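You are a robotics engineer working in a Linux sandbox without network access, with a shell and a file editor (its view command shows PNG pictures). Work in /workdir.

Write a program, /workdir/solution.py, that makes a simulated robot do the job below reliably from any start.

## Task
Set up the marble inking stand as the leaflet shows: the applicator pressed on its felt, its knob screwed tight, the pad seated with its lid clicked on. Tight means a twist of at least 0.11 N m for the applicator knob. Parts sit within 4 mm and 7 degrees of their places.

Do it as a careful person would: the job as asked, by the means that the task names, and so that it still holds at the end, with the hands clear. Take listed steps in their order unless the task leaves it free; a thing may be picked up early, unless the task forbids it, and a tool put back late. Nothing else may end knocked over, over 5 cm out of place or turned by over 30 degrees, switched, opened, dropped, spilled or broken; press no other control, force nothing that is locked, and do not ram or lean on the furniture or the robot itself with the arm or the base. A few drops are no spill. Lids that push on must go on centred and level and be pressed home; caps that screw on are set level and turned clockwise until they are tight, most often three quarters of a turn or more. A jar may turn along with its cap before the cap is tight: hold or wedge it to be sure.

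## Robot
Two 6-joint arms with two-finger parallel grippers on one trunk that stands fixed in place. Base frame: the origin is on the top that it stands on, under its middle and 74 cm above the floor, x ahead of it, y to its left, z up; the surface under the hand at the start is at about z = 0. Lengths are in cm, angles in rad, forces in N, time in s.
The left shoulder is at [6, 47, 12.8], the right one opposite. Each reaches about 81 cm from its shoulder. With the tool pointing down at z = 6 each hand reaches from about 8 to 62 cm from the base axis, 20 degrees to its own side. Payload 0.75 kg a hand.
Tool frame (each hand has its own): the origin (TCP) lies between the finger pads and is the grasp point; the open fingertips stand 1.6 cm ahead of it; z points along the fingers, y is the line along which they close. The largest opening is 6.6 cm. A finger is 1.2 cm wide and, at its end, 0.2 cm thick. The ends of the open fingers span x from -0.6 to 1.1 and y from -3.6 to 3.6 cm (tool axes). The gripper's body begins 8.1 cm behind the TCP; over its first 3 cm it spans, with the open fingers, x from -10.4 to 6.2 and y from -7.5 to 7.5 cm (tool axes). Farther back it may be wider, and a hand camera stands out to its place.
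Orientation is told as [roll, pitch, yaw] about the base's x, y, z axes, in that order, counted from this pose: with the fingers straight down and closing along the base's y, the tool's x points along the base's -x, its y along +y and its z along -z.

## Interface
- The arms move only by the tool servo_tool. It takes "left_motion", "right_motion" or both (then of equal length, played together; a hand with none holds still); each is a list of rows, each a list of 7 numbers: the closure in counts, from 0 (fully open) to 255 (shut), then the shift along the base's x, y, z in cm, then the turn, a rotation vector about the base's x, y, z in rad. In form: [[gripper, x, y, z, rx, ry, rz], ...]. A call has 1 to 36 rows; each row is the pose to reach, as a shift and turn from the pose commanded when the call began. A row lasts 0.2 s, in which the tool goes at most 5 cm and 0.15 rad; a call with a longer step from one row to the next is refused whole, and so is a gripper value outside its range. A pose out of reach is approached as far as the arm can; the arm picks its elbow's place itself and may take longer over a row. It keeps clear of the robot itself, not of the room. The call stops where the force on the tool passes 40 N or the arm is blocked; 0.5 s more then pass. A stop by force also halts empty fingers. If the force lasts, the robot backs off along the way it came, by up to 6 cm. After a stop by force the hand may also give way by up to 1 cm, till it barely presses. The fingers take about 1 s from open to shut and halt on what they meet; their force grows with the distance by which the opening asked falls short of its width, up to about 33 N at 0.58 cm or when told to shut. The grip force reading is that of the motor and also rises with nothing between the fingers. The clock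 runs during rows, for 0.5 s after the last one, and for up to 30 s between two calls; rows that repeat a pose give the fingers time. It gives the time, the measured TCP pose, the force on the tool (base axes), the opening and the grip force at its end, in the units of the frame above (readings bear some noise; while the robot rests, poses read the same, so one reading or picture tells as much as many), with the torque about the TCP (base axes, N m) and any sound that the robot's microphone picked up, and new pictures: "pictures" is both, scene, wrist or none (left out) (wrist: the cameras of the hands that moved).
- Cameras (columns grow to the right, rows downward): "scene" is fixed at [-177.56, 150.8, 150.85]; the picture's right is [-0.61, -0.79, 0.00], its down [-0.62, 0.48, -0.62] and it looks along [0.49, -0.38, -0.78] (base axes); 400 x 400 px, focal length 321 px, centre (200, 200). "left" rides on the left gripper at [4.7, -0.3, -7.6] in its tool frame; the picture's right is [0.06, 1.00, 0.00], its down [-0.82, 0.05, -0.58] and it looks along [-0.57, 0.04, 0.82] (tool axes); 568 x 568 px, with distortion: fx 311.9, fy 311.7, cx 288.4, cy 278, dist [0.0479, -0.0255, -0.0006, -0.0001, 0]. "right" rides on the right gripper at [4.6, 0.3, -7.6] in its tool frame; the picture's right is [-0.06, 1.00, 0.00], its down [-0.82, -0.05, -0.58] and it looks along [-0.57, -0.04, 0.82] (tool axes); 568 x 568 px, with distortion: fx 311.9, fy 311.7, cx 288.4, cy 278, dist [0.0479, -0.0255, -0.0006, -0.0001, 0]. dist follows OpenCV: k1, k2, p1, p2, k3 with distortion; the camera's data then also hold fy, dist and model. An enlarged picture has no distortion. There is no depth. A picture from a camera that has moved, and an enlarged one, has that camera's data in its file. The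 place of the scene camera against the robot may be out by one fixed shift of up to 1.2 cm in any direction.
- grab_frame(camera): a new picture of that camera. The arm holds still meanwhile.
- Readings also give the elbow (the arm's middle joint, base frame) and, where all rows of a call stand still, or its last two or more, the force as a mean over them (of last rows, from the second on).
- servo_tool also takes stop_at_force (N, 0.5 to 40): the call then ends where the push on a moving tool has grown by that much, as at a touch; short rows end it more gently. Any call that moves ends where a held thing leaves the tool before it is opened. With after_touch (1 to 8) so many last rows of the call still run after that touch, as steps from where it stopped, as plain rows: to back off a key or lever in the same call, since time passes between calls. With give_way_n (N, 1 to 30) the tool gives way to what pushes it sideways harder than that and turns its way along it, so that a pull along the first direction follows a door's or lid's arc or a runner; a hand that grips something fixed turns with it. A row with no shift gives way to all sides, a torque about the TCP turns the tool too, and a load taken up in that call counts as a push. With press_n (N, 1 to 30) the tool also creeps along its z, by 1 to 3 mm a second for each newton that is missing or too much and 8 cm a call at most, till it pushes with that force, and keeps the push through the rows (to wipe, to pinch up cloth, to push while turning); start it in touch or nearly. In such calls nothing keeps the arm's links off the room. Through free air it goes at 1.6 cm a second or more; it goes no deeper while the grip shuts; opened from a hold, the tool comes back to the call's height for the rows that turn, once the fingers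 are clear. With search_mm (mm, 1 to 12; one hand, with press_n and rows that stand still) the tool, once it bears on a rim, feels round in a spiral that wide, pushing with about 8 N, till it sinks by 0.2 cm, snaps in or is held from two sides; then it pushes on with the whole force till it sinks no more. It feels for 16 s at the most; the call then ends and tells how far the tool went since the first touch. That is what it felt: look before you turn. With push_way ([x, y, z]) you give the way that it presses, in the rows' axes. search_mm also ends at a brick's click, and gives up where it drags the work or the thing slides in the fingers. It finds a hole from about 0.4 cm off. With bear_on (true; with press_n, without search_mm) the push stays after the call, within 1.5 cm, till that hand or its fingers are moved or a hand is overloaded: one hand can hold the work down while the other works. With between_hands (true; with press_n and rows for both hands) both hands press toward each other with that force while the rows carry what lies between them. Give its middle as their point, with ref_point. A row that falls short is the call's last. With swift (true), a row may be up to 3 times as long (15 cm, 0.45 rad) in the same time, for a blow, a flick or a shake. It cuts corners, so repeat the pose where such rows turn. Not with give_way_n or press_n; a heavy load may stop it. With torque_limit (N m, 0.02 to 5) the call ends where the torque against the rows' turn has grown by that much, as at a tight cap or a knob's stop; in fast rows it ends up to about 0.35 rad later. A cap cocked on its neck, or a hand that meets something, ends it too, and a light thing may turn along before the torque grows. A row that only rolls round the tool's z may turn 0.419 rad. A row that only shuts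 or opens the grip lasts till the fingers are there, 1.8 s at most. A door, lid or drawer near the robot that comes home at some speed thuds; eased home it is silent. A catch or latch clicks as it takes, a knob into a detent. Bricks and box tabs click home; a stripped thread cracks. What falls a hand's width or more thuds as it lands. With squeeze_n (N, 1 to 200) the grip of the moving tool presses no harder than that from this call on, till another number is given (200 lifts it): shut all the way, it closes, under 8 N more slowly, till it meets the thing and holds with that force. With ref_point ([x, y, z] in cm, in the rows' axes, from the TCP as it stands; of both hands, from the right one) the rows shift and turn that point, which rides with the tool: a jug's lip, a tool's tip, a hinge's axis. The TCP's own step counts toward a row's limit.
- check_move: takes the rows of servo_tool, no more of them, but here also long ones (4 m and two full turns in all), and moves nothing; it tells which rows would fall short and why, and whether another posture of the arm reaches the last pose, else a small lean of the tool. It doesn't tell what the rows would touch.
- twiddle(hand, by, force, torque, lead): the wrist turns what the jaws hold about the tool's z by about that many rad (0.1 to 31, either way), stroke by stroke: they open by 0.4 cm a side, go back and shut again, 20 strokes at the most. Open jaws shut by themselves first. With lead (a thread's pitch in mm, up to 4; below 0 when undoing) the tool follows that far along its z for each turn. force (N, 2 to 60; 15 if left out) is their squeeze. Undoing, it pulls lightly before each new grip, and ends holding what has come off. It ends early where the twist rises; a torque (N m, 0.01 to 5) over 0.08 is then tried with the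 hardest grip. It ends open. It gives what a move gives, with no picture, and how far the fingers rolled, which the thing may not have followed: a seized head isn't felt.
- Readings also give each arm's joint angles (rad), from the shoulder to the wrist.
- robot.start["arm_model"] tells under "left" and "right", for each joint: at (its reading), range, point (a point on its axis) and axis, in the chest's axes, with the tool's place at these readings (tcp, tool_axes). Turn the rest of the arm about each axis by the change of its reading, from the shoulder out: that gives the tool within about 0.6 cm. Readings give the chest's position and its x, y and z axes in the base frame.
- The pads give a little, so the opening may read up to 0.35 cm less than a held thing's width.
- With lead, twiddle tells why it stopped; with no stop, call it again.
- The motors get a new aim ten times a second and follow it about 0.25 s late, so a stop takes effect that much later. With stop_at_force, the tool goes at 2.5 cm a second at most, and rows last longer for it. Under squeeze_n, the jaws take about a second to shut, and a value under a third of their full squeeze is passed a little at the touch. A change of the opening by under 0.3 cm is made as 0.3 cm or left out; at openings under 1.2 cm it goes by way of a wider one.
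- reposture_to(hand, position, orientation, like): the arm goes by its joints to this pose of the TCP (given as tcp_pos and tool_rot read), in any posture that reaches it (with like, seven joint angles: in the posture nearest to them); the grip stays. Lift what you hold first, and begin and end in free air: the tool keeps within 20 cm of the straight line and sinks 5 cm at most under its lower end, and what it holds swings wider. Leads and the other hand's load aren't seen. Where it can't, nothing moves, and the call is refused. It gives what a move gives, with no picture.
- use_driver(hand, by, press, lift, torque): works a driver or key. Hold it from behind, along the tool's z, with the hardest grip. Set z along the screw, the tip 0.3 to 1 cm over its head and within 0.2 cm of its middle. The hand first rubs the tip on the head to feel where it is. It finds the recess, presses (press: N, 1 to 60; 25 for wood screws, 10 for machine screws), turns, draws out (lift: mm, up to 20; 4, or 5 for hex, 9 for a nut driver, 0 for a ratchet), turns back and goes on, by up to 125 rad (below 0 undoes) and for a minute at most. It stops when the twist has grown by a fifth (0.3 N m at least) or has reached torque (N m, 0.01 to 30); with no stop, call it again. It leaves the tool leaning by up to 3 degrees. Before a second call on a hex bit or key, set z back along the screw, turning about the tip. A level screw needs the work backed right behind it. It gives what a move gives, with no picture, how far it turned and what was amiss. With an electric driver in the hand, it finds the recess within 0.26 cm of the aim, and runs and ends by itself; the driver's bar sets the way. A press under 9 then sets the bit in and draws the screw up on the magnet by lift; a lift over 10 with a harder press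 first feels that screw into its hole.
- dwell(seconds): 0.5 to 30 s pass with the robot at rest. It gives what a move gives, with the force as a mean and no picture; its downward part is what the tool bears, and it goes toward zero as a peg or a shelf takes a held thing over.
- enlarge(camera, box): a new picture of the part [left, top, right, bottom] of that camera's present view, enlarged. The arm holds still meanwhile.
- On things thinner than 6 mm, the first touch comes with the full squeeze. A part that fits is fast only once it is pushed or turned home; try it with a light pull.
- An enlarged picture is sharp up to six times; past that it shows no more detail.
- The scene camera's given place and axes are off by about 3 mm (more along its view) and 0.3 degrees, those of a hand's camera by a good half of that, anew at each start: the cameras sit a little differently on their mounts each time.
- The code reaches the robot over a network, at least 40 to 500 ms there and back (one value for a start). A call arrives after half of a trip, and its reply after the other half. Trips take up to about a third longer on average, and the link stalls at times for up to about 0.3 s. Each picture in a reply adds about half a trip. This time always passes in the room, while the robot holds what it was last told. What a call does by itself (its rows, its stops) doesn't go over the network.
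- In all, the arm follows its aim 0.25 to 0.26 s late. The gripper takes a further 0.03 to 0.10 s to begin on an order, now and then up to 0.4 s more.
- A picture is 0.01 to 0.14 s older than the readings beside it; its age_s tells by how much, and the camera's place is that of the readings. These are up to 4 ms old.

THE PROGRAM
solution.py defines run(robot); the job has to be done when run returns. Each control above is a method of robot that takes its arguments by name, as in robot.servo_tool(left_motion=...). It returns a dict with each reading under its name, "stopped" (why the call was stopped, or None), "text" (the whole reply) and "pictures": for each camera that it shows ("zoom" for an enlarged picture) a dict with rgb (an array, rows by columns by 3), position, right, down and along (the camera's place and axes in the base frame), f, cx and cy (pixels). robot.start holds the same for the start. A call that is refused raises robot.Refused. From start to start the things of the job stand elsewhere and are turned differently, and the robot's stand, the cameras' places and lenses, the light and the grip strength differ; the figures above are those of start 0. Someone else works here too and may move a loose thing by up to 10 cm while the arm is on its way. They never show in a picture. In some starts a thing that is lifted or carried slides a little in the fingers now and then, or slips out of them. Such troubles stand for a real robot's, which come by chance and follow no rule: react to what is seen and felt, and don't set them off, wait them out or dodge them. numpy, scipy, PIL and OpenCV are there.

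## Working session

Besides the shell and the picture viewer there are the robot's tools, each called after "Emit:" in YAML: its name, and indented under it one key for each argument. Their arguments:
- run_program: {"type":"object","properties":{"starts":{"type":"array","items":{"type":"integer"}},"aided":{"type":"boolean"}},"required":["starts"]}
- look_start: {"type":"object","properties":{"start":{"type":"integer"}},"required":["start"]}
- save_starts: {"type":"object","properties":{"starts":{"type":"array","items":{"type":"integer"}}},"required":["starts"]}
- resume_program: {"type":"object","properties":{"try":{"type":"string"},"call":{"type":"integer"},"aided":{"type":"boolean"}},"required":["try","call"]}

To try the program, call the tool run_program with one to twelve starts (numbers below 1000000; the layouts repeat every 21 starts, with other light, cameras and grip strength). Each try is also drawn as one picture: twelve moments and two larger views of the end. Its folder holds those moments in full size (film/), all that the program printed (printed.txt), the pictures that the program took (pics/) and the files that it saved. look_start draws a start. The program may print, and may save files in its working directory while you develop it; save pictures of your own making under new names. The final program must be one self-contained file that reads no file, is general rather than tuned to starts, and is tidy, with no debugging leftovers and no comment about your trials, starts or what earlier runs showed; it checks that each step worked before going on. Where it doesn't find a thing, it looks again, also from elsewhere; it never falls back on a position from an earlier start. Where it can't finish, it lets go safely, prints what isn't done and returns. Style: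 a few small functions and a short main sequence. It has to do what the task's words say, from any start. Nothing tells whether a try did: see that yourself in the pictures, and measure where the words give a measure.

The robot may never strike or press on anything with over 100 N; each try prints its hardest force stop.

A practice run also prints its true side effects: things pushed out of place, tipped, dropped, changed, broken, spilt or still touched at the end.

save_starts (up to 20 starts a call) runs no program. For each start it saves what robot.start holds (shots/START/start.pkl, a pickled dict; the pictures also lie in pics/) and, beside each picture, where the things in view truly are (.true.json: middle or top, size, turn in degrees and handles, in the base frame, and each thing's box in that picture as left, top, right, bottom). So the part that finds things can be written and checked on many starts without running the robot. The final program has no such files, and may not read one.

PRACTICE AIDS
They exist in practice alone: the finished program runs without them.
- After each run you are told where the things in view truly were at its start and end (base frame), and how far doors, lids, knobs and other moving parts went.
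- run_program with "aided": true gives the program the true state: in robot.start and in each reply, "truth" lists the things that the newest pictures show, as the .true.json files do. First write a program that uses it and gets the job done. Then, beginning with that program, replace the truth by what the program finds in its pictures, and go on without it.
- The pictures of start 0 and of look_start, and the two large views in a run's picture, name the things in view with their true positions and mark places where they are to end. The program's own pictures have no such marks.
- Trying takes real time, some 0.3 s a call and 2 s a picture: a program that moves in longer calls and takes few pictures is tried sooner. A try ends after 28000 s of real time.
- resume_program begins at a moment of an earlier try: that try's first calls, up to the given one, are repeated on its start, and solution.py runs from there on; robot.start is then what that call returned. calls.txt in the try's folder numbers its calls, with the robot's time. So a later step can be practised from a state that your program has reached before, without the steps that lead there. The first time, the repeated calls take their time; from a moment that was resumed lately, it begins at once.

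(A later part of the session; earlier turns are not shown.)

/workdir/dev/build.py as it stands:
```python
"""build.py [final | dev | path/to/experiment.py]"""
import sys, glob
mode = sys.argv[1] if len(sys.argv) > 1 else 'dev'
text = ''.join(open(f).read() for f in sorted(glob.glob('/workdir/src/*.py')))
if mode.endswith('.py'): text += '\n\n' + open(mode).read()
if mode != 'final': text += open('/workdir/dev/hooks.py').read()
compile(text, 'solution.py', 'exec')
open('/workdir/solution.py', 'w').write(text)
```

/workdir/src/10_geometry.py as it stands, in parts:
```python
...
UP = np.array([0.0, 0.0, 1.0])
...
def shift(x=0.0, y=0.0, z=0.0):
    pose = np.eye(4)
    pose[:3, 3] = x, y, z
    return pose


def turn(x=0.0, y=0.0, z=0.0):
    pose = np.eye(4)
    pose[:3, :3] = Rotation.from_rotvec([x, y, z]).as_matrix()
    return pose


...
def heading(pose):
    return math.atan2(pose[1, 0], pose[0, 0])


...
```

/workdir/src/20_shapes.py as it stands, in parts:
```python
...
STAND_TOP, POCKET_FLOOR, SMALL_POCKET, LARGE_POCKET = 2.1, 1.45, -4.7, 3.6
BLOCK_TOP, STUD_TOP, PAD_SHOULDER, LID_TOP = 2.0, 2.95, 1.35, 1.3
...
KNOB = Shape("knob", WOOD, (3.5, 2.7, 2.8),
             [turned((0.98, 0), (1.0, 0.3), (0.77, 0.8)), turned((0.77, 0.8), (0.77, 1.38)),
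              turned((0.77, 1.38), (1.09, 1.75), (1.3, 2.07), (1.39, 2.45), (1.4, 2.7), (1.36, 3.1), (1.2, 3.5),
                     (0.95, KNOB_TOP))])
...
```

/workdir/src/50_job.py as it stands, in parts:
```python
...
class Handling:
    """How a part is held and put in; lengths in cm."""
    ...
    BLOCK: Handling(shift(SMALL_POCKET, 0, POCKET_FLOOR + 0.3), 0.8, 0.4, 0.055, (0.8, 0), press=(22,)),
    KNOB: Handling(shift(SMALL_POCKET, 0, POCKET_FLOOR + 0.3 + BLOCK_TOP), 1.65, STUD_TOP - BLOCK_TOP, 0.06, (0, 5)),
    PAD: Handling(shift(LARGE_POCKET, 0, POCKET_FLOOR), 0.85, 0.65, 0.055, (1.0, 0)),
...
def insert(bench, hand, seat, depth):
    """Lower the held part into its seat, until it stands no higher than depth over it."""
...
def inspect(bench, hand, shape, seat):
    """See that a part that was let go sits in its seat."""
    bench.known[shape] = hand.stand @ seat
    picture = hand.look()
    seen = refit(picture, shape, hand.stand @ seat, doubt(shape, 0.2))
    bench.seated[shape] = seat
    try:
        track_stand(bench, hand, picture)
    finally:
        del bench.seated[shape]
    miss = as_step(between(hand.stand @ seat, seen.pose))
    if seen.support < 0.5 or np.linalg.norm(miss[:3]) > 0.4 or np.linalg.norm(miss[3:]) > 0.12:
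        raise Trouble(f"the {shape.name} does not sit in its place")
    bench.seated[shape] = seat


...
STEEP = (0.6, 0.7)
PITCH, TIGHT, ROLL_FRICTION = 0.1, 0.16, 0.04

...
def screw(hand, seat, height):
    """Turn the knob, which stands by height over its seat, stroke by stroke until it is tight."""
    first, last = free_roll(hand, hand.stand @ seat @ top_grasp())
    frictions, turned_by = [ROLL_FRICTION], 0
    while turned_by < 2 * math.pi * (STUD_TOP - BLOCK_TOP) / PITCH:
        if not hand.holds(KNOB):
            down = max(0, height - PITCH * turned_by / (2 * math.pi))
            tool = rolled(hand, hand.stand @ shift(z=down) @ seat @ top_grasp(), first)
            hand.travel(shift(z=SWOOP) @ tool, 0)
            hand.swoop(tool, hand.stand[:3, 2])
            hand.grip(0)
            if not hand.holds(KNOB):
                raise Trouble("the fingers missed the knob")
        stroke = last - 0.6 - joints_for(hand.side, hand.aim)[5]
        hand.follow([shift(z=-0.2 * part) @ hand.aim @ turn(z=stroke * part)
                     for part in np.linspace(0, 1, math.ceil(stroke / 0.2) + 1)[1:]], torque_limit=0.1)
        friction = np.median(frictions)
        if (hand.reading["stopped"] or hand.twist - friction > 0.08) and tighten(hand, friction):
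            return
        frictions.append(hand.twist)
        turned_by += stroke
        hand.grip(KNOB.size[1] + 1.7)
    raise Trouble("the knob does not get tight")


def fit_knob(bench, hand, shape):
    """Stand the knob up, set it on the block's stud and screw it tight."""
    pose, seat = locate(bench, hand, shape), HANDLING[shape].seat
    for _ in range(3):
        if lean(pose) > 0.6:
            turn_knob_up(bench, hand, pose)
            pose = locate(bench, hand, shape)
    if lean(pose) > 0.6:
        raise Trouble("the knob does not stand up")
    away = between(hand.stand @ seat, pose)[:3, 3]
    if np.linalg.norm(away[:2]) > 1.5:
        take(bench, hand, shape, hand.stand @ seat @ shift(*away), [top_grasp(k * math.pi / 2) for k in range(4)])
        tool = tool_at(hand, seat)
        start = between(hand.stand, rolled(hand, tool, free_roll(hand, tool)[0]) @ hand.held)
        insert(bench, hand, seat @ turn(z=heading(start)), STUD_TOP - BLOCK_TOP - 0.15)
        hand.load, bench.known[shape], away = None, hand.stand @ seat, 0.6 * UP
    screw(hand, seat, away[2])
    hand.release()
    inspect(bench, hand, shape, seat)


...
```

```bash
cd /workdir; cat runs/020_start3/out.txt | cut -c1-200
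```

```text
[12] survey {'stand': [20.4, -1.6], 'lid': [23.5, -32.0], 'pad': [12.7, -17.7], 'block': [27.7, 20.5], 'felt': [13.4, 20.1], 'knob': [17.6, 34.1]}
[14] stand left [19.7 -2.   0.1 -0.  -0.  -2.3] 0.97/0.92
[16]   locate felt 4 [13.5 20.7  1.5] lean 2 su 1.00/1.00 [([13.9, 21.4, 1.8], 0)]
[19]    take felt moved [ 0.7 -0.8  0.6  0.4 -0.3 -0. ] su 1.00/1.00 at [ 1.5  0.9 87.3]
[22]    take felt moved [ 0.9 -0.2  0.2  0.1 -0.4  0.1] su 1.00/1.00 at [ 0.7  0.9 49.5]
[24]    take felt moved [ 0.7 -0.4 -0.  -0.2  0.1 -0. ] su 1.00/1.00 at [ 1.3  0.7 14.9]
[27]    hold felt [-0.8  0.7  1.4 -0.1  0.4  0.7] su 0.80/0.75 w 3.36 tips [ 3.7 -0.  -2.2]
[32]    line_up [-1.5 -0.9 -4.   0.9  0.3 -0.4] st 0.97/0.55 est [ 1.5  0.9 20.5] true [ 1.5  0.5 21.   0.   1. ] Fz 1.7
[36]    line_up [-0.9 -0.7 -0.   0.   0.1  0.3] st 0.98/0.62 est [0.9 0.7 9.5] true [ 0.8 -0.1 10.   1.   0. ] Fz 7.0
[40]    line_up [-0.5  0.  -0.   0.2  0.1 -0.2] st 0.98/0.63 est [ 0.5 -0.   9.5] true [-0.  -0.7 10.   0.   0. ] Fz 7.2
[46] INSPECT felt [ 0.6 -1.4 -3.2] [ 0.5  1.9 -0.5] su 0.91/1.00 true [-0.2 -2.2  0.  -1.   0. ]
[48]   locate block 4 [27.7 21.4  0.2] lean 22 su 0.86/1.00 [([28.4, 22.3, 2.0], 22)]
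[51]    take block moved [-5.5  2.9  8.4  0.5  6.   0.6] su 0.76/1.00 at [ 5.3  2.6 86.2]
[54]    take block moved [ 0.6 -1.  -1.4 -0.9 -1.3 -0.3] su 0.72/1.00 at [ 3.8 -0.3 61.3]
[56]    take block moved [ 0.6 -0.1 -1.3  1.3 -2.7  0.2] su 0.78/1.00 at [ 2.5  0.7 25.3]
[59]    hold block [ 0.6 -0.3  0.2 -0.4 -1.6  0.5] su 0.80/0.83 w 3.51 tips [-4.3 -0.1  8.7]
[64]    line_up [ 1.2  0.1 -2.9 -1.   0.1 -0.1] st 0.96/0.49 est [ 1.2  0.1 18.6] true [ 0.8 -0.1 18.5  0.   1. ] Fz 2.3
[68]    line_up [ 1.1 -0.2 -0.9 -0.2 -0.1 -0.4] st 0.97/0.53 est [ 1.1 -0.2  5.6] true [-0.  -0.7  5.5 -1.   1. ] Fz 2.3
[70]    hold block [ 0.  -0.1 -0.1 -0.   0.2 -0.1] su 0.69/0.83 w 3.51 tips [-4.4 -0.1  8.6]
[72]    line_up [ 0.7  0.1 -0.5 -0.1 -0.1  0.1] st 0.97/0.53 est [0.7 0.1 6. ] true [-0.  -0.7  5.5  0.   1. ] Fz 2.0
[76]    line_up [-0.1 -0.7  0.3 -0.1  0.1  0.1] st 0.97/0.52 est [-0.1 -0.7  6.8] true [-0.8 -1.4  6.5  0.   1. ] Fz 2.4
[80]    line_up [ 1.2 -0.1  0.3 -0.1  0.1  0. ] st 0.97/0.51 est [ 1.2 -0.1  6.8] true [-0.  -0.7  6.5  0.   1. ] Fz 2.6
[82]    hold block [-0.  -0.   0.  -0.2  0.2 -0. ] su 0.67/0.83 w 3.51 tips [-4.3 -0.2  8.6]
[84]    line_up [ 0.2 -0.7 -0.2 -0.2 -0.2 -0. ] st 0.97/0.52 est [ 0.2 -0.7  6.3] true [-0.8 -1.4  6.5  0.   1. ] Fz 2.4
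[86]    insert [ 0.7  0.2 -0.2 -0.2 -0.3 -0.2] st 0.97/0.45 est [ 0.7  0.2 -0.2] true [-0.  -0.7 -0.5 -1.   0. ] Fz 7.8
[87]   press [-3.6, 10.7, 23.0] 
[96] INSPECT block [ 0.2  0.5 -0.3] [-0.1  2.   0.9] su 0.91/1.00 true [ 0.1  0.7 -0.5  1.   0. ]
[98]   locate knob 4 [16.8 34.4  1.7] lean 90 su 0.97/1.00 [([17.1, 34.9, 2.2], 90)]
[101]    take knob moved [ 2.5 -3.5  1.5 -2.  -5.3 -0. ] su 0.87/1.00 at [35.6 -8.5 90. ]
[104]    take knob moved [-1.2  0.2  1.2 -0.6 -2.8  0. ] su 0.75/1.00 at [29.1 -2.6 54. ]
[106]    take knob moved [-2.   0.2 -0.5  1.1  2.8 -0. ] su 0.70/1.00 at [30.  -2.  24.9]
[108]    take knob moved [ 0.8 -0.2  0.2  0.7  1.2 -0. ] su 0.63/1.00 at [26.7  0.5 24.8]
[110]    take knob moved [-0.9  0.2 -0.8 -0.3 -0.1  0. ] su 0.71/1.00 at [28.4 -0.1 25.2]
[113]    hold knob [-0.4  0.2  1.  -0.9  2.9 -0. ] su 0.68/0.74 w 2.67 tips [ 4.9 -2.  24.6]
[116]    hold knob [-0.2 -0.   0.1  0.4  0.8  0. ] su 0.69/0.74 w 2.67 tips [ 4.8 -1.8 24.6]
[118]    set_down [-72.5  16.1  60.   -1.5  -1.5  -1.5] st 1.00/0.35 est [ 32.8 -54.8  37. ] true [ 31.1 -56.6  37.5  57.    3. ] Fz 3.5
[119]    hold knob [-0.4  0.2  0.   0.4  1.1  0. ] su 0.70/0.75 w 2.67 tips [ 4.7 -1.8 24.7]
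[121]    set_down [-32.8  11.7  32.7   0.1  -0.   -0.1] st 1.00/0.34 est [ 56.5 -22.5   9.7] true [ 55.1 -24.3  10.5  58.    3. ] Fz 2.1
[122]    hold knob [-0.2  0.1 -0.2  0.1  1.5  0. ] su 0.68/0.75 w 2.67 tips [ 4.3 -1.8 25. ]
[124]    set_down [ 0.2  2.7 12.9 -0.2  0.2 -0.2] st 0.95/0.32 est [ 80.8   1.5 -10.1] true [79.6 -0.6 -9.5 58.   4. ] Fz 2.6
[133]   locate knob 4 [17.5 -4.9  2.6] lean 2 su 0.94/1.00 [([18.0, -4.0, 3.3], 0)]
[136]    take knob moved [-3.2 -0.2  3.5 -0.9 -4.4  0. ] su 0.93/1.00 at [-3.2  2.6 88.1]
[139]    take knob moved [-0.2 -0.5  2.5  0.7  0.4 -0. ] su 0.92/1.00 at [ 2.  -1.5 66.1]
[141]    take knob moved [-0.4 -0.4  2.   0.3 -0.2 -0. ] su 0.83/1.00 at [ 1.3  1.5 37.2]
[143]    take knob moved [-0.3 -0.5  0.6 -0.3  0.9  0. ] su 0.84/1.00 at [ 0.3  0.7 32.7]
[146]    hold knob [ 1.3  0.7  1.8  0.3 -1.9  0. ] su 0.92/0.63 w 2.61 tips [-0.3 -4.6 15.2]
[149]    hold knob [-0.7 -0.3  1.2  1.4  1.3 -0. ] su 0.99/0.62 w 2.61 tips [ 0.  -4.  14.1]
[151]    line_up [-1.   8.2  0.1  2.5 -1.4  1.4] st 0.96/0.41 est [-5.8 -5.9 27.1] true [-4.  -5.3 27.5  7.   3. ] Fz 2.2
[155]    line_up [-0.2 -0.4 -0.3  1.2 -0.2 -0.4] st 1.00/0.24 est [ 0.4  0.1 11.7] true [ 0.1  0.7 11.5  5.   1. ] Fz 2.5
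[157]    insert [ 1.  -2.1  6.6  1.1 -0.3 -0.6] st 0.99/0.24 est [1.  2.1 6.6] true [0.3 2.1 6.5 5.  1. ] Fz 15.8
[158]    stroke 25 Mz 0.03 Fz 16.3 w 2.61 at [ 0.9  1.9 34.1]
[164]    stroke 26 Mz 0.06 Fz 7.1 w 2.64 at [ 0.4 -0.1 35.1]
[170]    stroke 26 Mz 0.02 Fz 10.2 w 2.67 at [ 0.5  1.  35.4]
[176]    stroke 25 Mz -0.01 Fz 9.3 w 2.67 at [ 0.3  1.3 33.7]
[182]    stroke 26 Mz 0.02 Fz 8.9 w 2.67 at [ 0.   1.1 33.3]
[188]    stroke 26 Mz 0.02 Fz 8.9 w 2.67 at [ 0.6  0.7 32.9]
[194]    stroke 26 Mz -0.02 Fz 8.5 w 2.67 at [ 0.2  0.7 30.9]
[200]   HEARD None STOP stopped in row 16 (left hand): the torque grew by the amount asked; the commanded pose is now the measured one
[200]    stroke 26 Mz -0.24 Fz 0.8 w 2.61 at [-1.7 -0.1 30.9]
[204]    twist -0.186 q7 -0.15
[209]    twist 0.007 q7 -0.12
[214]    twist 0.199 q7 -0.07
[218] INSPECT knob [ 0.5  0.7 -1.1] [-0.2 -0.6  0.1] su 0.69/1.00 true [ 0.8 -0.1  0.5 10.   0. ]
[221] stand right [20.7 -1.3  0.1  0.  -0.  -2.2] 0.96/0.65
[223]   locate pad 4 [ 12.7 -17.6   0.5] lean 7 su 0.85/1.00 [([12.3, -17.7, 2.0], 0)]
[226]    take pad moved [-0.  -0.5  0.1  0.4  2.2  0.1] su 0.81/1.00 at [ 1.4  1.1 99. ]
[229]    take pad moved [-0.9 -1.6 -0.2  0.  -0.4  0.4] su 0.78/1.00 at [ 0.6  1.5 61.8]
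[231]    take pad moved [ 2.1 -0.3  3.1  1.7  5.  -0.8] su 0.82/1.00 at [ 4.3  0.2 22.2]
[233]    take pad moved [-1.3 -0.7 -0.   0.9 -0.2 -0.1] su 0.82/1.00 at [ 0.2  0.2 25.2]
[236]    hold pad [-0.3  0.4  0.4  0.3 -0.3  0.1] su 0.77/0.80 w 5.1 tips [5.7 0.  8.3]
[241]    line_up [-0.4  1.5 -3.   0.2 -0.2 -0.1] st 0.93/0.34 est [-0.4  1.5 21. ] true [ 0.4  1.2 21.   0.   0. ] Fz 2.7
[245]    line_up [ 0.3 -0.4 -1.1  0.1  0.1  0. ] st 0.88/0.25 est [ 0.3 -0.4  7.9] true [ 0.9 -1.   8.   0.   1. ] Fz 1.4
[247]    insert [-1.3  0.1 -0.4 -0.1  0.1 -0.3] st 0.81/0.25 est [-1.3  0.1 -0.4] true [ 0.9 -1.  -0.   0.   1. ] Fz 11.2
[253] INSPECT pad [ 1.2 -0.1 -1.6] [-0.7 -3.   0.5] su 0.85/1.00 true [ 1.   0.4 -0.   0.   0. ]
[255]   locate lid 4 [ 23.2 -32.    0.7] lean 1 su 1.00/1.00 [([22.8, -31.9, 1.5], 0)]
[258]    take lid moved [ 0.3  0.6 -0.5 -0.5 -0.6  0.2] su 0.97/1.00 at [ 1.3  1.  93. ]
[261]    take lid moved [1.3 0.8 0.9 0.2 0.8 0.1] su 0.88/1.00 at [-1.2  0.5 54.7]
[263]    take lid moved [ 1.1  0.5  0.3  0.1 -0.2  0.2] su 0.85/1.00 at [-0.8  1.5 20.3]
[266]    hold lid [ 0.1 -1.5  0.8 -0.1 -0.1 -0. ] su 0.85/0.89 w 5.13 tips [-5.1  0.1  3.7]
[272]    line_up [-1.3  0.8 -2.4 -0.4  0.4 -0.3] st 0.95/0.25 est [ 1.3 -0.8 21.6] true [ 1.5 -1.8 22.5 -1.   0. ] Fz 2.3
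[276]    line_up [-0.6 -0.5 -0.7 -0.1  0.  -0.3] st 0.93/0.24 est [0.6 0.5 8.3] true [ 1.   0.4  8.5 -1.   0. ] Fz 2.8
[280]    line_up [-0.6  0.2  0.1  0.2 -0.   0.2] st 0.93/0.25 est [ 0.6 -0.2  9.1] true [ 0.9 -1.   9.5  0.   0. ] Fz 3.5
[282]    insert [-0.3  0.1  0.7  0.3 -0.1  0.2] st 0.91/0.24 est [ 0.3 -0.1  0.7] true [ 0.2 -0.3  1.5  0.   0. ] Fz 9.2
[283]   HEARD snap STOP None
[283]   press [-2.0, -4.7, 21.1] snap
[292] INSPECT lid [ 0.6  1.  -0.8] [-0.1 -0.4  0. ] su 0.97/1.00 true [1.  0.4 0.5 0.  0. ]
[294] PRINT The inking stand is set up.
[294] real time 320 cpu 11
```

View /workdir/runs/020_start3/film.png

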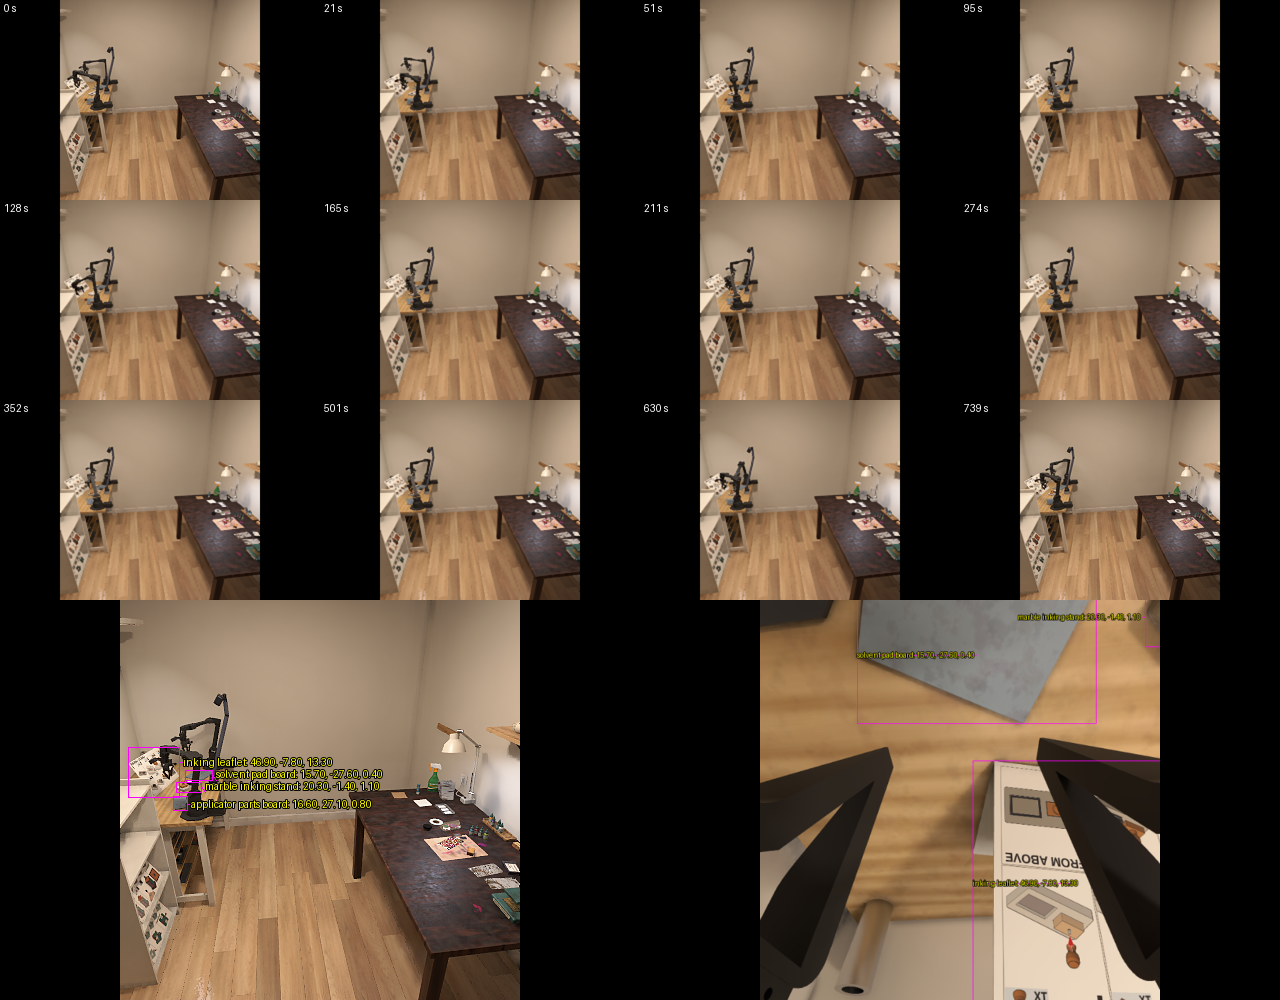

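```bash
cd /workdir
python3 - <<'E'
p='/workdir/src/50_job.py'; s=open(p).read()
s=s.replace("""    KNOB: Handling(shift(SMALL_POCKET, 0, POCKET_FLOOR + 0.3 + BLOCK_TOP), 1.65, STUD_TOP - BLOCK_TOP, 0.06, (0, 5)),""","""    KNOB: Handling(shift(SMALL_POCKET, 0, POCKET_FLOOR + 0.3 + BLOCK_TOP), 1.65, 0.3, 0.06, (0, 5)),""")
s=s.replace("PITCH, TIGHT, ROLL_FRICTION = 0.1, 0.16, 0.04","THREAD, PITCH = 0.65, 0.1\nTIGHT, ROLL_FRICTION = 0.16, 0.04")
s=s.replace("insert(bench, hand, seat @ turn(z=heading(start)), STUD_TOP - BLOCK_TOP - 0.15)","insert(bench, hand, seat @ shift(z=THREAD) @ turn(z=heading(start)), 0.16)")
s=s.replace("hand.stand @ seat, 0.6 * UP","hand.stand @ seat, THREAD * UP")
s=s.replace("while turned_by < 2 * math.pi * (STUD_TOP - BLOCK_TOP) / PITCH:","while turned_by < 2 * math.pi * (THREAD / PITCH + 3):")
s=s.replace("math.ceil(stroke / 0.2)","math.ceil(stroke / 0.14)")
s=s.replace("np.linalg.norm(miss[:3]) > 0.4 or np.linalg.norm(miss[3:]) > 0.12","np.linalg.norm([*miss[:2], max(miss[2], 0)]) > 0.38 or np.linalg.norm(miss[3:]) > 0.12")
open(p,'w').write(s)
E
python3 dev/build.py dev
```

```text
(no output)
```

Emit:
run_program:
  starts: [0,1,2,4,5,9]
  aided: true

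```text
start 0: the program ran to its end; ended at 844 s after 393 calls; force stops 0; side effects: none; picture: runs/021_start0/film.png
truly, at the start (base frame, cm): marble inking stand middle [20.6, 0.4, 1.1], turned 18.0 degrees; applicator block middle [27.2, 25.8, 2.3], turned -1.0 degrees; small solvent pad middle [26.5, -38.2, 1.2], turned 126.0 degrees; solvent pad lid middle [1.1, -17.6, 0.7], turned -177.0 degrees; craft foil roll middle [68.0, -53.0, 7.5], turned 90.0 degrees; applicator parts board middle [20.0, 24.1, 0.8], turned -76.0 degrees; solvent pad board middle [17.3, -23.3, 0.4], turned -76.0 degrees; inking leaflet middle [48.8, 6.3, 13.3], turned -76.0 degrees
truly, at the end (base frame, cm): marble inking stand middle [20.7, 0.1, 1.1], turned 19.0 degrees; white blending felt middle [16.2, -1.3, 1.6], turned 19.0 degrees; applicator block middle [16.3, -1.4, 3.2], turned -163.0 degrees; small solvent pad middle [24.1, 1.3, 2.6], turned -161.0 degrees; applicator knob middle [16.3, -1.4, 5.7], turned 1.0 degrees; solvent pad lid middle [24.1, 1.3, 3.5], turned -161.0 degrees; solvent pad board middle [17.3, -23.3, 0.4], turned -76.0 degrees; applicator parts board middle [20.0, 24.1, 0.8], turned -76.0 degrees; inking leaflet middle [48.8, 6.3, 13.3], turned -76.0 degrees
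[14] felt: the stand is not to be seen
[261] knob: the knob does not sit in its place
[393] The inking stand is set up.

start 1: the program ran to its end; ended at 1192 s after 586 calls; force stops 0; side effects: none; picture: runs/021_start1/film.png
truly, at the start (base frame, cm): marble inking stand middle [21.2, 0.2, 1.1], turned -90.0 degrees; applicator block middle [2.0, 23.7, 1.5], turned -114.0 degrees; small solvent pad middle [5.1, -19.2, 1.9], turned 155.0 degrees; solvent pad lid middle [21.4, -22.0, 1.5], turned -151.0 degrees; craft foil roll middle [68.0, -53.0, 7.5], turned 90.0 degrees; applicator parts board middle [17.5, 21.0, 0.8], turned -89.0 degrees; solvent pad board middle [13.4, -27.0, 0.4], turned -98.0 degrees
truly, at the end (base frame, cm): marble inking stand middle [21.2, 0.1, 1.1], turned -90.0 degrees; white blending felt middle [21.1, 7.6, 2.2], turned -91.0 degrees; applicator block middle [21.2, 7.1, 3.8], turned -92.0 degrees; small solvent pad middle [5.1, -19.2, 1.9], turned 155.0 degrees; applicator knob middle [20.8, 2.4, 3.1], turned -4.0 degrees; solvent pad lid middle [21.4, -22.0, 1.5], turned -151.0 degrees; solvent pad board middle [13.4, -27.0, 0.4], turned -98.0 degrees; applicator parts board middle [17.5, 21.0, 0.8], turned -89.0 degrees; inking leaflet middle [49.0, 1.3, 13.3], turned -96.0 degrees
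[58] felt: the felt does not sit in its place
[75] felt: the fingers missed the felt
[101] felt: the fingers missed the felt
[128] felt: the fingers missed the felt
[154] felt: the fingers missed the felt
[346] knob: the fingers missed the knob
[460] knob: the fingers missed the knob
[508] knob: the fingers missed the knob
[533] knob: the fingers missed the knob
[547] knob: the knob has moved
[570] knob: the knob has moved
[580] knob: the fingers missed the knob
[586] Not done: the knob screwed tight, the pad seated in the large pocket, the lid clicked on

start 2: the program ran to its end; ended at 913 s after 397 calls; force stops 0; side effects: none; picture: runs/021_start2/film.png
truly, at the start (base frame, cm): marble inking stand middle [20.0, -4.1, 1.1], turned -148.0 degrees; applicator block middle [25.6, 15.3, 2.1], turned 161.0 degrees; small solvent pad middle [5.2, -27.0, 1.8], turned -19.0 degrees; solvent pad lid middle [19.3, -19.3, 1.5], turned -29.0 degrees; inking leaflet middle [48.9, -6.0, 13.3], turned -110.0 degrees; applicator parts board middle [15.9, 25.7, 0.8], turned -86.0 degrees; solvent pad board middle [15.6, -25.8, 0.4], turned -94.0 degrees; blank tag carton middle [67.0, 48.0, 3.0], turned -98.0 degrees
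truly, at the end (base frame, cm): marble inking stand middle [19.9, -3.9, 1.1], turned -150.0 degrees; applicator block middle [24.0, -1.5, 3.2], turned -152.0 degrees; applicator knob middle [24.0, -1.5, 5.7], turned 107.0 degrees; solvent pad lid middle [16.8, -5.8, 3.5], turned -150.0 degrees; solvent pad board middle [15.6, -25.8, 0.4], turned -94.0 degrees; applicator parts board middle [15.9, 25.7, 0.8], turned -86.0 degrees; inking leaflet middle [48.9, -6.0, 13.3], turned -110.0 degrees
[77] block: the left arm was stopped: stopped in row 5 (left hand): the held thing left the tool; the commanded pose is now the measured one
[89] block: the block has moved
[397] The inking stand is set up.

start 4: the program ran to its end; ended at 803 s after 339 calls; force stops 2, the hardest at 45 N; side effects: none; picture: runs/021_start4/film.png
truly, at the start (base frame, cm): marble inking stand middle [19.7, 0.9, 1.1], turned 19.0 degrees; applicator block middle [20.6, 23.4, 2.3], turned -117.0 degrees; small solvent pad middle [13.1, -25.6, 2.0], turned 65.0 degrees; applicator knob middle [18.5, 40.3, 1.3], turned -152.0 degrees; solvent pad lid middle [20.9, -14.5, 1.1], turned -31.0 degrees; craft foil roll middle [68.0, -53.0, 7.5], turned 90.0 degrees; applicator parts board middle [11.8, 23.8, 0.8], turned -70.0 degrees; inking leaflet middle [47.3, 8.5, 13.3], turned -72.0 degrees; solvent pad board middle [12.5, -26.7, 0.4], turned -97.0 degrees
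truly, at the end (base frame, cm): marble inking stand middle [19.7, 1.1, 1.1], turned 18.0 degrees; applicator block middle [15.2, -0.4, 3.2], turned 16.0 degrees; applicator knob middle [15.2, -0.4, 5.7], turned -52.0 degrees; solvent pad lid middle [23.1, 2.2, 3.5], turned 18.0 degrees; solvent pad board middle [12.5, -26.7, 0.4], turned -97.0 degrees; applicator parts board middle [11.8, 23.8, 0.8], turned -70.0 degrees; inking leaflet middle [47.3, 8.5, 13.3], turned -72.0 degrees
[103] knob: the left arm was stopped: stopped in row 13 (left hand): the force on the tool passed its limit at 42 N (the readings are from after the stop); 
[122] knob: the left arm was stopped: stopped in row 13 (left hand): the force on the tool passed its limit at 45 N (the readings are from after the stop); 
[339] The inking stand is set up.

start 5: the program ran to its end; ended at 694 s after 347 calls; force stops 1, the hardest at 46 N; side effects: none; picture: runs/021_start5/film.png
truly, at the start (base frame, cm): marble inking stand middle [22.1, -2.0, 1.1], turned 158.0 degrees; applicator block middle [22.8, 31.4, 1.9], turned -44.0 degrees; small solvent pad middle [5.4, -14.9, 1.7], turned -62.0 degrees; craft foil roll middle [68.0, -53.0, 7.5], turned 90.0 degrees; applicator parts board middle [11.7, 26.6, 0.8], turned -79.0 degrees; inking leaflet middle [48.2, -12.8, 13.3], turned -80.0 degrees; solvent pad board middle [13.5, -24.4, 0.4], turned -110.0 degrees
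truly, at the end (base frame, cm): marble inking stand middle [22.1, -2.0, 1.1], turned 158.0 degrees; white blending felt middle [15.8, 22.2, 1.0], turned -74.0 degrees; small solvent pad middle [5.4, -14.9, 1.7], turned -62.0 degrees; solvent pad lid middle [21.9, -16.4, 1.4], turned 150.0 degrees; applicator parts board middle [11.8, 26.6, 0.8], turned -78.0 degrees; solvent pad board middle [13.5, -24.4, 0.4], turned -110.0 degrees; inking leaflet middle [48.2, -12.8, 13.3], turned -80.0 degrees
[77] felt: the felt would not line up
[152] felt: the felt would not line up
[226] felt: the felt would not line up
[229] felt: the left arm was stopped: stopped in row 11 (left hand): the force on the tool passed its limit at 46 N (the readings are from after the stop); 
[301] felt: the felt would not line up
[318] felt: the felt has moved
[339] felt: the fingers missed the felt
[347] Not done: the felt laid in the small pocket, the applicator pressed on its felt, the knob screwed tight, the pad seated in the large pocket, the lid c

start 9: the program ran to its end; ended at 444 s after 170 calls; force stops 3, the hardest at 52 N; side effects: none; picture: runs/021_start9/film.png
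truly, at the start (base frame, cm): marble inking stand middle [16.7, 1.9, 1.1], turned -49.0 degrees; white blending felt middle [20.8, -20.1, 1.8], turned 83.0 degrees; applicator block middle [24.2, -29.8, 2.3], turned 11.0 degrees; small solvent pad middle [26.8, 27.1, 2.0], turned 158.0 degrees; solvent pad lid middle [26.9, 16.0, 1.5], turned -1.0 degrees; applicator parts board middle [16.1, -24.1, 0.8], turned 83.0 degrees; solvent pad board middle [18.3, 23.3, 0.4], turned 90.0 degrees
truly, at the end (base frame, cm): marble inking stand middle [16.8, 1.8, 1.1], turned -49.0 degrees; white blending felt middle [18.0, 9.4, 1.3], turned -49.0 degrees; applicator block middle [24.2, -29.8, 2.3], turned 11.0 degrees; small solvent pad middle [26.8, 27.1, 2.0], turned 158.0 degrees; solvent pad lid middle [26.9, 16.0, 1.5], turned -1.0 degrees; applicator parts board middle [16.1, -24.1, 0.8], turned 83.0 degrees; solvent pad board middle [18.3, 23.3, 0.4], turned 90.0 degrees
[15] felt: the stand is not to be seen
[53] felt: the right arm was stopped: stopped in row 11 (right hand): the held thing left the tool; the commanded pose is now the measured one
[75] felt: the fingers missed the felt
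[100] felt: the left arm was stopped: stopped in row 13 (left hand): the force on the tool passed its limit at 47 N (the readings are from after the stop); 
[122] felt: the fingers missed the felt
[143] felt: the left arm was stopped: stopped in row 13 (left hand): the force on the tool passed its limit at 52 N (the readings are from after the stop); 
[163] felt: the left arm was stopped: stopped in row 13 (left hand): the force on the tool passed its limit at 41 N (the readings are from after the stop); 
[170] Not done: the felt laid in the small pocket, the applicator pressed on its felt, the knob screwed tight, the pad seated in the large pocket, the lid c
```

```bash
cd /workdir; head -48 runs/021_start1/out.txt | cut -c1-190; python3 dev/show.py 021_start1
```

```text
[12] survey {'stand': [21.4, -0.5], 'lid': [22.1, -22.6], 'pad': [6.0, -19.1], 'block': [2.2, 22.2], 'felt': [13.4, 14.9], 'knob': [11.3, 28.9]}
[15] stand left [21.  -0.8 -0.3  0.  -0.  -1.6] 1.00/0.91
[17]   locate felt 4 [13.  15.4  1.3] lean 2 su 1.00/1.00 [([13.3, 16.4, 1.8], 0)]
[20]    take felt moved [ 0.5  0.3  0.3 -0.4 -0.2  0. ] su 1.00/1.00 at [ 0.6  0.4 86.7]
[23]    take felt moved [ 1.1  0.9  0.4 -0.4 -0.2 -0.2] su 1.00/1.00 at [ 2.1 -0.6 49.7]
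[25]    take felt moved [ 0.9  0.8 -0.1  0.6 -0.   0. ] su 1.00/1.00 at [ 2.1 -0.1 14.6]
[27]    take felt moved [ 0.1 -0.  -0.  -0.1 -0.  -0. ] su 1.00/1.00 at [-0.  -0.1 14.7]
[30]    hold felt [-1.7 -0.1  1.8  1.   1.  -0.1] su 0.76/0.75 w 3.36 tips [ 6.  -0.1 -2.9]
[35]    line_up [-2.2 -2.9 -3.8  0.1  0.1  0.4] st 0.96/0.54 est [ 2.2  2.9 20.7] true [ 2.  3. 21.  1.  1.] Fz 2.8
[39]    line_up [ 0.  -1.   0.2  0.  -0.3  0.1] st 0.98/0.62 est [-0.   1.   9.7] true [ 0.  1. 11.  0.  2.] Fz 6.9
[41]    hold felt [-0.   0.1  0.8  0.2  1.4 -0.3] su 0.66/0.75 w 3.36 tips [ 6.  -0.  -3.2]
[43]    line_up [-0.2  1.   0.2  0.2 -0.   0.1] st 0.98/0.63 est [ 0.2 -1.   9.7] true [ 0. -1. 10.  1.  2.] Fz 7.5
[45]    hold felt [-0.1  0.1  0.  -0.2  0.2 -0.1] su 0.69/0.74 w 3.36 tips [ 6.1 -0.1 -3.2]
[47]    line_up [-0.5 -0.9  1.   0.   0.1 -0.3] st 0.97/0.62 est [ 0.5  0.9 10.5] true [ 0.  1. 11.  0.  2.] Fz 9.7
[49]    hold felt [ 0.   0.   0.1 -0.1 -0.1 -0. ] su 0.68/0.74 w 3.36 tips [ 6.1 -0.  -3.3]
[51]    line_up [-0.1 -0.1  1.2  0.3 -0.   0.3] st 0.97/0.62 est [ 0.1  0.1 10.7] true [ 0.  0. 11.  1.  3.] Fz 11.3
[58] INSPECT felt [-2.  -0.6  1.5] [ 0.  -7.7 -0.2] su 1.00/1.00 true [-3. -1.  3.  0.  8.]
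[58] PRINT felt: the felt does not sit in its place
[60] stand left [21.  -0.8 -0.3  0.  -0.  -1.6] 0.93/0.92
[62]   locate felt 4 [20.8  4.2  1.4] lean 7 su 1.00/1.00 [([21.1, 5.2, 1.9], 8)]
[65]    take felt moved [ 0.8  0.1  0.4 -0.5 -0.4  0. ] su 1.00/1.00 at [ 0.9  0.6 81.5]
[68]    take felt moved [ 0.8  0.8  0.  -0.1  0.1  0. ] su 1.00/1.00 at [ 1.7  0.4 49.5]
[70]    take felt moved [ 0.7  0.5  0.   0.1  0.1 -0. ] su 1.00/1.00 at [ 1.9  0.3 19.9]
[72]    take felt moved [ 0.1 -0.1  0.1 -0.   0.1  0.1] su 1.00/1.00 at [ 0.5  0.4 19.8]
[74]    take felt moved [-0.2 -0.  -0.1 -0.1 -0.   0. ] su 1.00/1.00 at [ 0.5  0.4 19.8]
[75] PRINT felt: the fingers missed the felt
[85] stand left [21.  -0.8 -0.3  0.  -0.  -1.6] 0.92/0.88
[88]   locate felt 4 [20.7  4.3  1.2] lean 5 su 0.87/1.00 [([21.0, 5.1, 1.9], 8)]
[91]    take felt moved [-1.  -0.   1.7 -1.5 -0.9  0.1] su 1.00/1.00 at [-2.  -1.3 72. ]
[94]    take felt moved [ 0.8  0.4  0.3  0.5 -0.1 -0.1] su 1.00/1.00 at [ 1.2 -0.2 46.2]
[96]    take felt moved [ 0.8  0.3  0.2  0.  -0.2 -0. ] su 1.00/1.00 at [ 1.2  0.2 20.6]
[98]    take felt moved [ 0. -0. -0. -0. -0. -0.] su 1.00/1.00 at [ 0.8 -1.4 20.7]
[100]    take felt moved [-0.   0.1 -0.1  0.1  0.   0. ] su 1.00/1.00 at [ 1.4  0.1 20.5]
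[101] PRINT felt: the fingers missed the felt
[112] stand left [21.  -0.9 -0.3  0.  -0.  -1.6] 0.92/0.88
[115]   locate felt 4 [20.6  4.6  1.1] lean 8 su 0.88/1.00 [([21.0, 5.3, 1.9], 8)]
[118]    take felt moved [ 1.2 -0.1  2.5  1.5 -1.4  0.2] su 0.99/1.00 at [-2.5  0.3 68.3]
[121]    take felt moved [-1.  -0.1  0.8 -0.3  0.1 -0.2] su 0.99/1.00 at [ 0.6  0.2 44.6]
[123]    take felt moved [-0.5 -0.5  0.3  0.   0.1  0.1] su 0.99/1.00 at [ 2.  -0.1 20.7]
[125]    take felt moved [-0.1  0.1 -0.2  0.1  0.1 -0.1] su 1.00/1.00 at [ 1.1  0.1 20.6]
[127]    take felt moved [ 0.   0.2 -0.1  0.  -0.1  0. ] su 1.00/1.00 at [ 0.8  0.3 20.6]
[128] PRINT felt: the fingers missed the felt
[139] stand left [21.  -0.9 -0.3  0.  -0.  -1.6] 0.92/0.88
[141]   locate felt 4 [20.7  4.4  1.3] lean 7 su 0.99/1.00 [([21.0, 5.3, 1.9], 8)]
[144]    take felt moved [ 0.9  0.4  0.9 -0.3 -0.6 -0.1] su 0.98/1.00 at [-0.7 -2.1 69.7]
[147]    take felt moved [ 0.7  0.4  0.6 -0.1 -0.1  0. ] su 0.98/1.00 at [-0.  -0.2 45.7]
[149]    take felt moved [ 0.8  0.5  0.2  0.3 -0.1 -0.1] su 0.98/1.00 at [ 2.3 -0.7 20.3]
[151]    take felt moved [ 0.1  0.2  0.1 -0.3 -0.  -0. ] su 0.99/1.00 at [ 0.8 -0.1 20.2]
[(2, ''), (3, ''), (5, ''), (8, ''), (9, ''), (11, ''), (15, 'st'), (17, 'fe'), (20, 'fe'), (23, 'fe'), (25, 'fe'), (27, 'fe'), (30, 'fe'), (33, 'fe'), (35, 'st'), (37, 'fe'), (39, 'st'), (41, 'fe'), (43, 'st'), (45, 'fe'), (47, 'st'), (49, 'fe'), (51, 'st'), (58, 'fest'), (60, 'st'), (62, 'fe'), (65, 'fe'), (68, 'fe'), (70, 'fe'), (72, 'fe'), (74, 'fe'), (85, 'st'), (88, 'fe'), (91, 'fe'), (94, 'fe'), (96, 'fe'), (98, 'fe'), (100, 'fe'), (112, 'st'), (115, 'fe'), (118, 'fe'), (121, 'fe'), (123, 'fe'), (125, 'fe'), (127, 'fe'), (139, 'st'), (141, 'fe'), (144, 'fe'), (147, 'fe'), (149, 'fe'), (151, 'fe'), (153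, 'fe'), (165, 'st'), (167, 'fe'), (170, 'fe'), (173, 'fe'), (175, 'fe'), (177, 'fe'), (179, 'fe'), (182, 'fe'), (185, 'fe'), (187, 'st'), (189, 'fe'), (191, 'st'), (193, 'fe'), (195, 'st'), (197, 'fe'), (199, 'st'), (204, 'fest'), (207, 'bl'), (210, 'bl'), (213, 'bl'), (215, 'bl'), (218, 'bl'), (222, 'bl'), (224, 'st'), (226, 'bl'), (228, 'st'), (230, 'st'), (240, 'blst'), (242, 'kn'), (245, 'kn'), (248, 'kn'), (250, 'kn'), (252, 'kn'), (255, 'kn'), (258, 'kn'), (260, 'st'), (261, 'kn'), (263, 'st'), (264, 'kn'), (266, 'st'), (272, 'kn'), (277, 'kn'), (280, 'kn'), (282, 'kn'), (284, 'kn'), (286, 'kn'), (289, 'kn'), (293, 'kn'), (295, 'st'), (296, 'kn'), (298, 'st'), (299, 'kn'), (301, 'st'), (310, 'kn'), (313, 'kn'), (316, 'kn'), (318, 'kn'), (320, 'kn'), (322, 'kn'), (325, 'kn'), (328, 'kn'), (330, 'st'), (332, 'kn'), (334, 'st'), (336, 'kn'), (338, 'st'), (340, 'st'), (353, 'st'), (355, 'kn'), (357, 'kn'), (360, 'kn'), (363, 'kn'), (365, 'kn'), (367, 'kn'), (370, 'kn'), (372, 'kn'), (374, 'st'), (375, 'kn'), (377, 'st'), (378, 'kn'), (380, 'st'), (388, 'kn'), (393, 'kn'), (396, 'kn'), (398, 'kn'), (400, 'kn'), (403, 'kn'), (407, 'kn'), (409, 'st'), (410, 'kn'), (412, 'st'), (413, 'kn'), (415, 'st'), (424, 'kn'), (427, 'kn'), (430, 'kn'), (432, 'kn'), (434, 'kn'), (436, 'kn'), (439, 'kn'), (442, 'kn'), (444, 'st'), (446, 'kn'), (448, 'st'), (450, 'kn'), (452, 'st'), (454, 'st'), (467, 'st'), (469, 'kn'), (471, 'kn'), (474, 'kn'), (477, 'kn'), (479, 'kn'), (481, 'kn'), (483, 'kn'), (486, 'kn'), (489, 'kn'), (491, 'st'), (493, 'kn'), (495, 'st'), (497, 'kn'), (499, 'st'), (501, 'st'), (517, 'st'), (519, 'kn'), (523, 'kn'), (526, 'kn'), (528, 'kn'), (530, 'kn'), (532, 'kn'), (539, 'st'), (541, 'kn'), (544, 'kn'), (547, 'kn'), (553, 'st'), (555, 'kn'), (557, 'kn'), (559, 'kn'),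 (563, 'kn'), (566, 'kn'), (568, 'kn'), (570, 'kn'), (575, 'st'), (577, 'kn')]
```

```bash
cd /workdir; for s in 0 1 2 4 5 9; do tail -1 runs/021_start$s/out.txt; ls -l --time-style=full-iso runs/021_start$s/ | awk '{print $7, $9}' | tr '\n' ' '; echo; done; ls -l --time-style=full-iso runs/021_start1/pics | awk '{print $7, $9}' | grep png | awk 'NR%12==0' | head -30
```

```text
[393] real time 2057 cpu 17
  00:00:00.000000000 calls.txt 16:27:02.823271620 events.pkl 16:27:21.711272416 film 00:00:00.000000000 film.png 16:27:02.819271620 log.pkl 16:27:02.804078821 out.txt 16:27:00.162760262 pics 16:27:02.804078821 printed.txt 15:52:45.253101857 solution.py 
[586] real time 526 cpu 33
  00:00:00.000000000 calls.txt 16:01:42.572781928 events.pkl 16:02:03.587208384 film 00:00:00.000000000 film.png 16:01:42.567207498 log.pkl 16:01:42.547866350 out.txt 16:01:36.774917711 pics 16:01:42.547866350 printed.txt 15:52:55.999125413 solution.py 
[397] real time 10552 cpu 22
  00:00:00.000000000 calls.txt 18:48:36.803770229 events.pkl 18:49:01.287630914 film 00:00:00.000000000 film.png 18:48:36.799629882 log.pkl 18:48:36.784712825 out.txt 18:48:20.160497065 pics 18:48:36.784712825 printed.txt 15:52:44.655303889 solution.py 
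[339] real time 349 cpu 14
  00:00:00.000000000 calls.txt 15:58:35.023260092 events.pkl 15:58:51.491200282 film 00:00:00.000000000 film.png 15:58:35.019199587 log.pkl 15:58:35.007199587 out.txt 15:58:31.897715976 pics 15:58:35.007199587 printed.txt 15:52:45.214012319 solution.py 
[347] real time 359 cpu 14
  00:00:00.000000000 calls.txt 15:58:44.603199992 events.pkl 15:59:01.575200708 film 00:00:00.000000000 film.png 15:58:44.599199992 log.pkl 15:58:44.586310852 out.txt 15:58:38.548934434 pics 15:58:44.586310852 printed.txt 15:52:44.519184804 solution.py 
[170] real time 191 cpu 15
  00:00:00.000000000 calls.txt 15:56:12.584603112 events.pkl 15:56:26.899194184 film 00:00:00.000000000 film.png 15:56:12.579193580 log.pkl 15:56:12.575227435 out.txt 15:56:04.777020647 pics 15:56:12.575227435 printed.txt 15:53:00.369988589 solution.py 
00:00:00.000000000 025_left.png
00:00:00.000000000 060_left.png
00:00:00.000000000 110_left.png
00:00:00.000000000 155_left.png
00:00:00.000000000 209_left.png
00:00:00.000000000 240_left.png
00:00:00.000000000 281_left.png
00:00:00.000000000 313_left.png
00:00:00.000000000 344_left.png
00:00:00.000000000 382_left.png
00:00:00.000000000 422_left.png
00:00:00.000000000 459_left.png
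00:00:00.000000000 493_left.png
00:00:00.000000000 532_left.png
00:00:00.000000000 573_left.png
00:00:00.000000000 613_left.png
```

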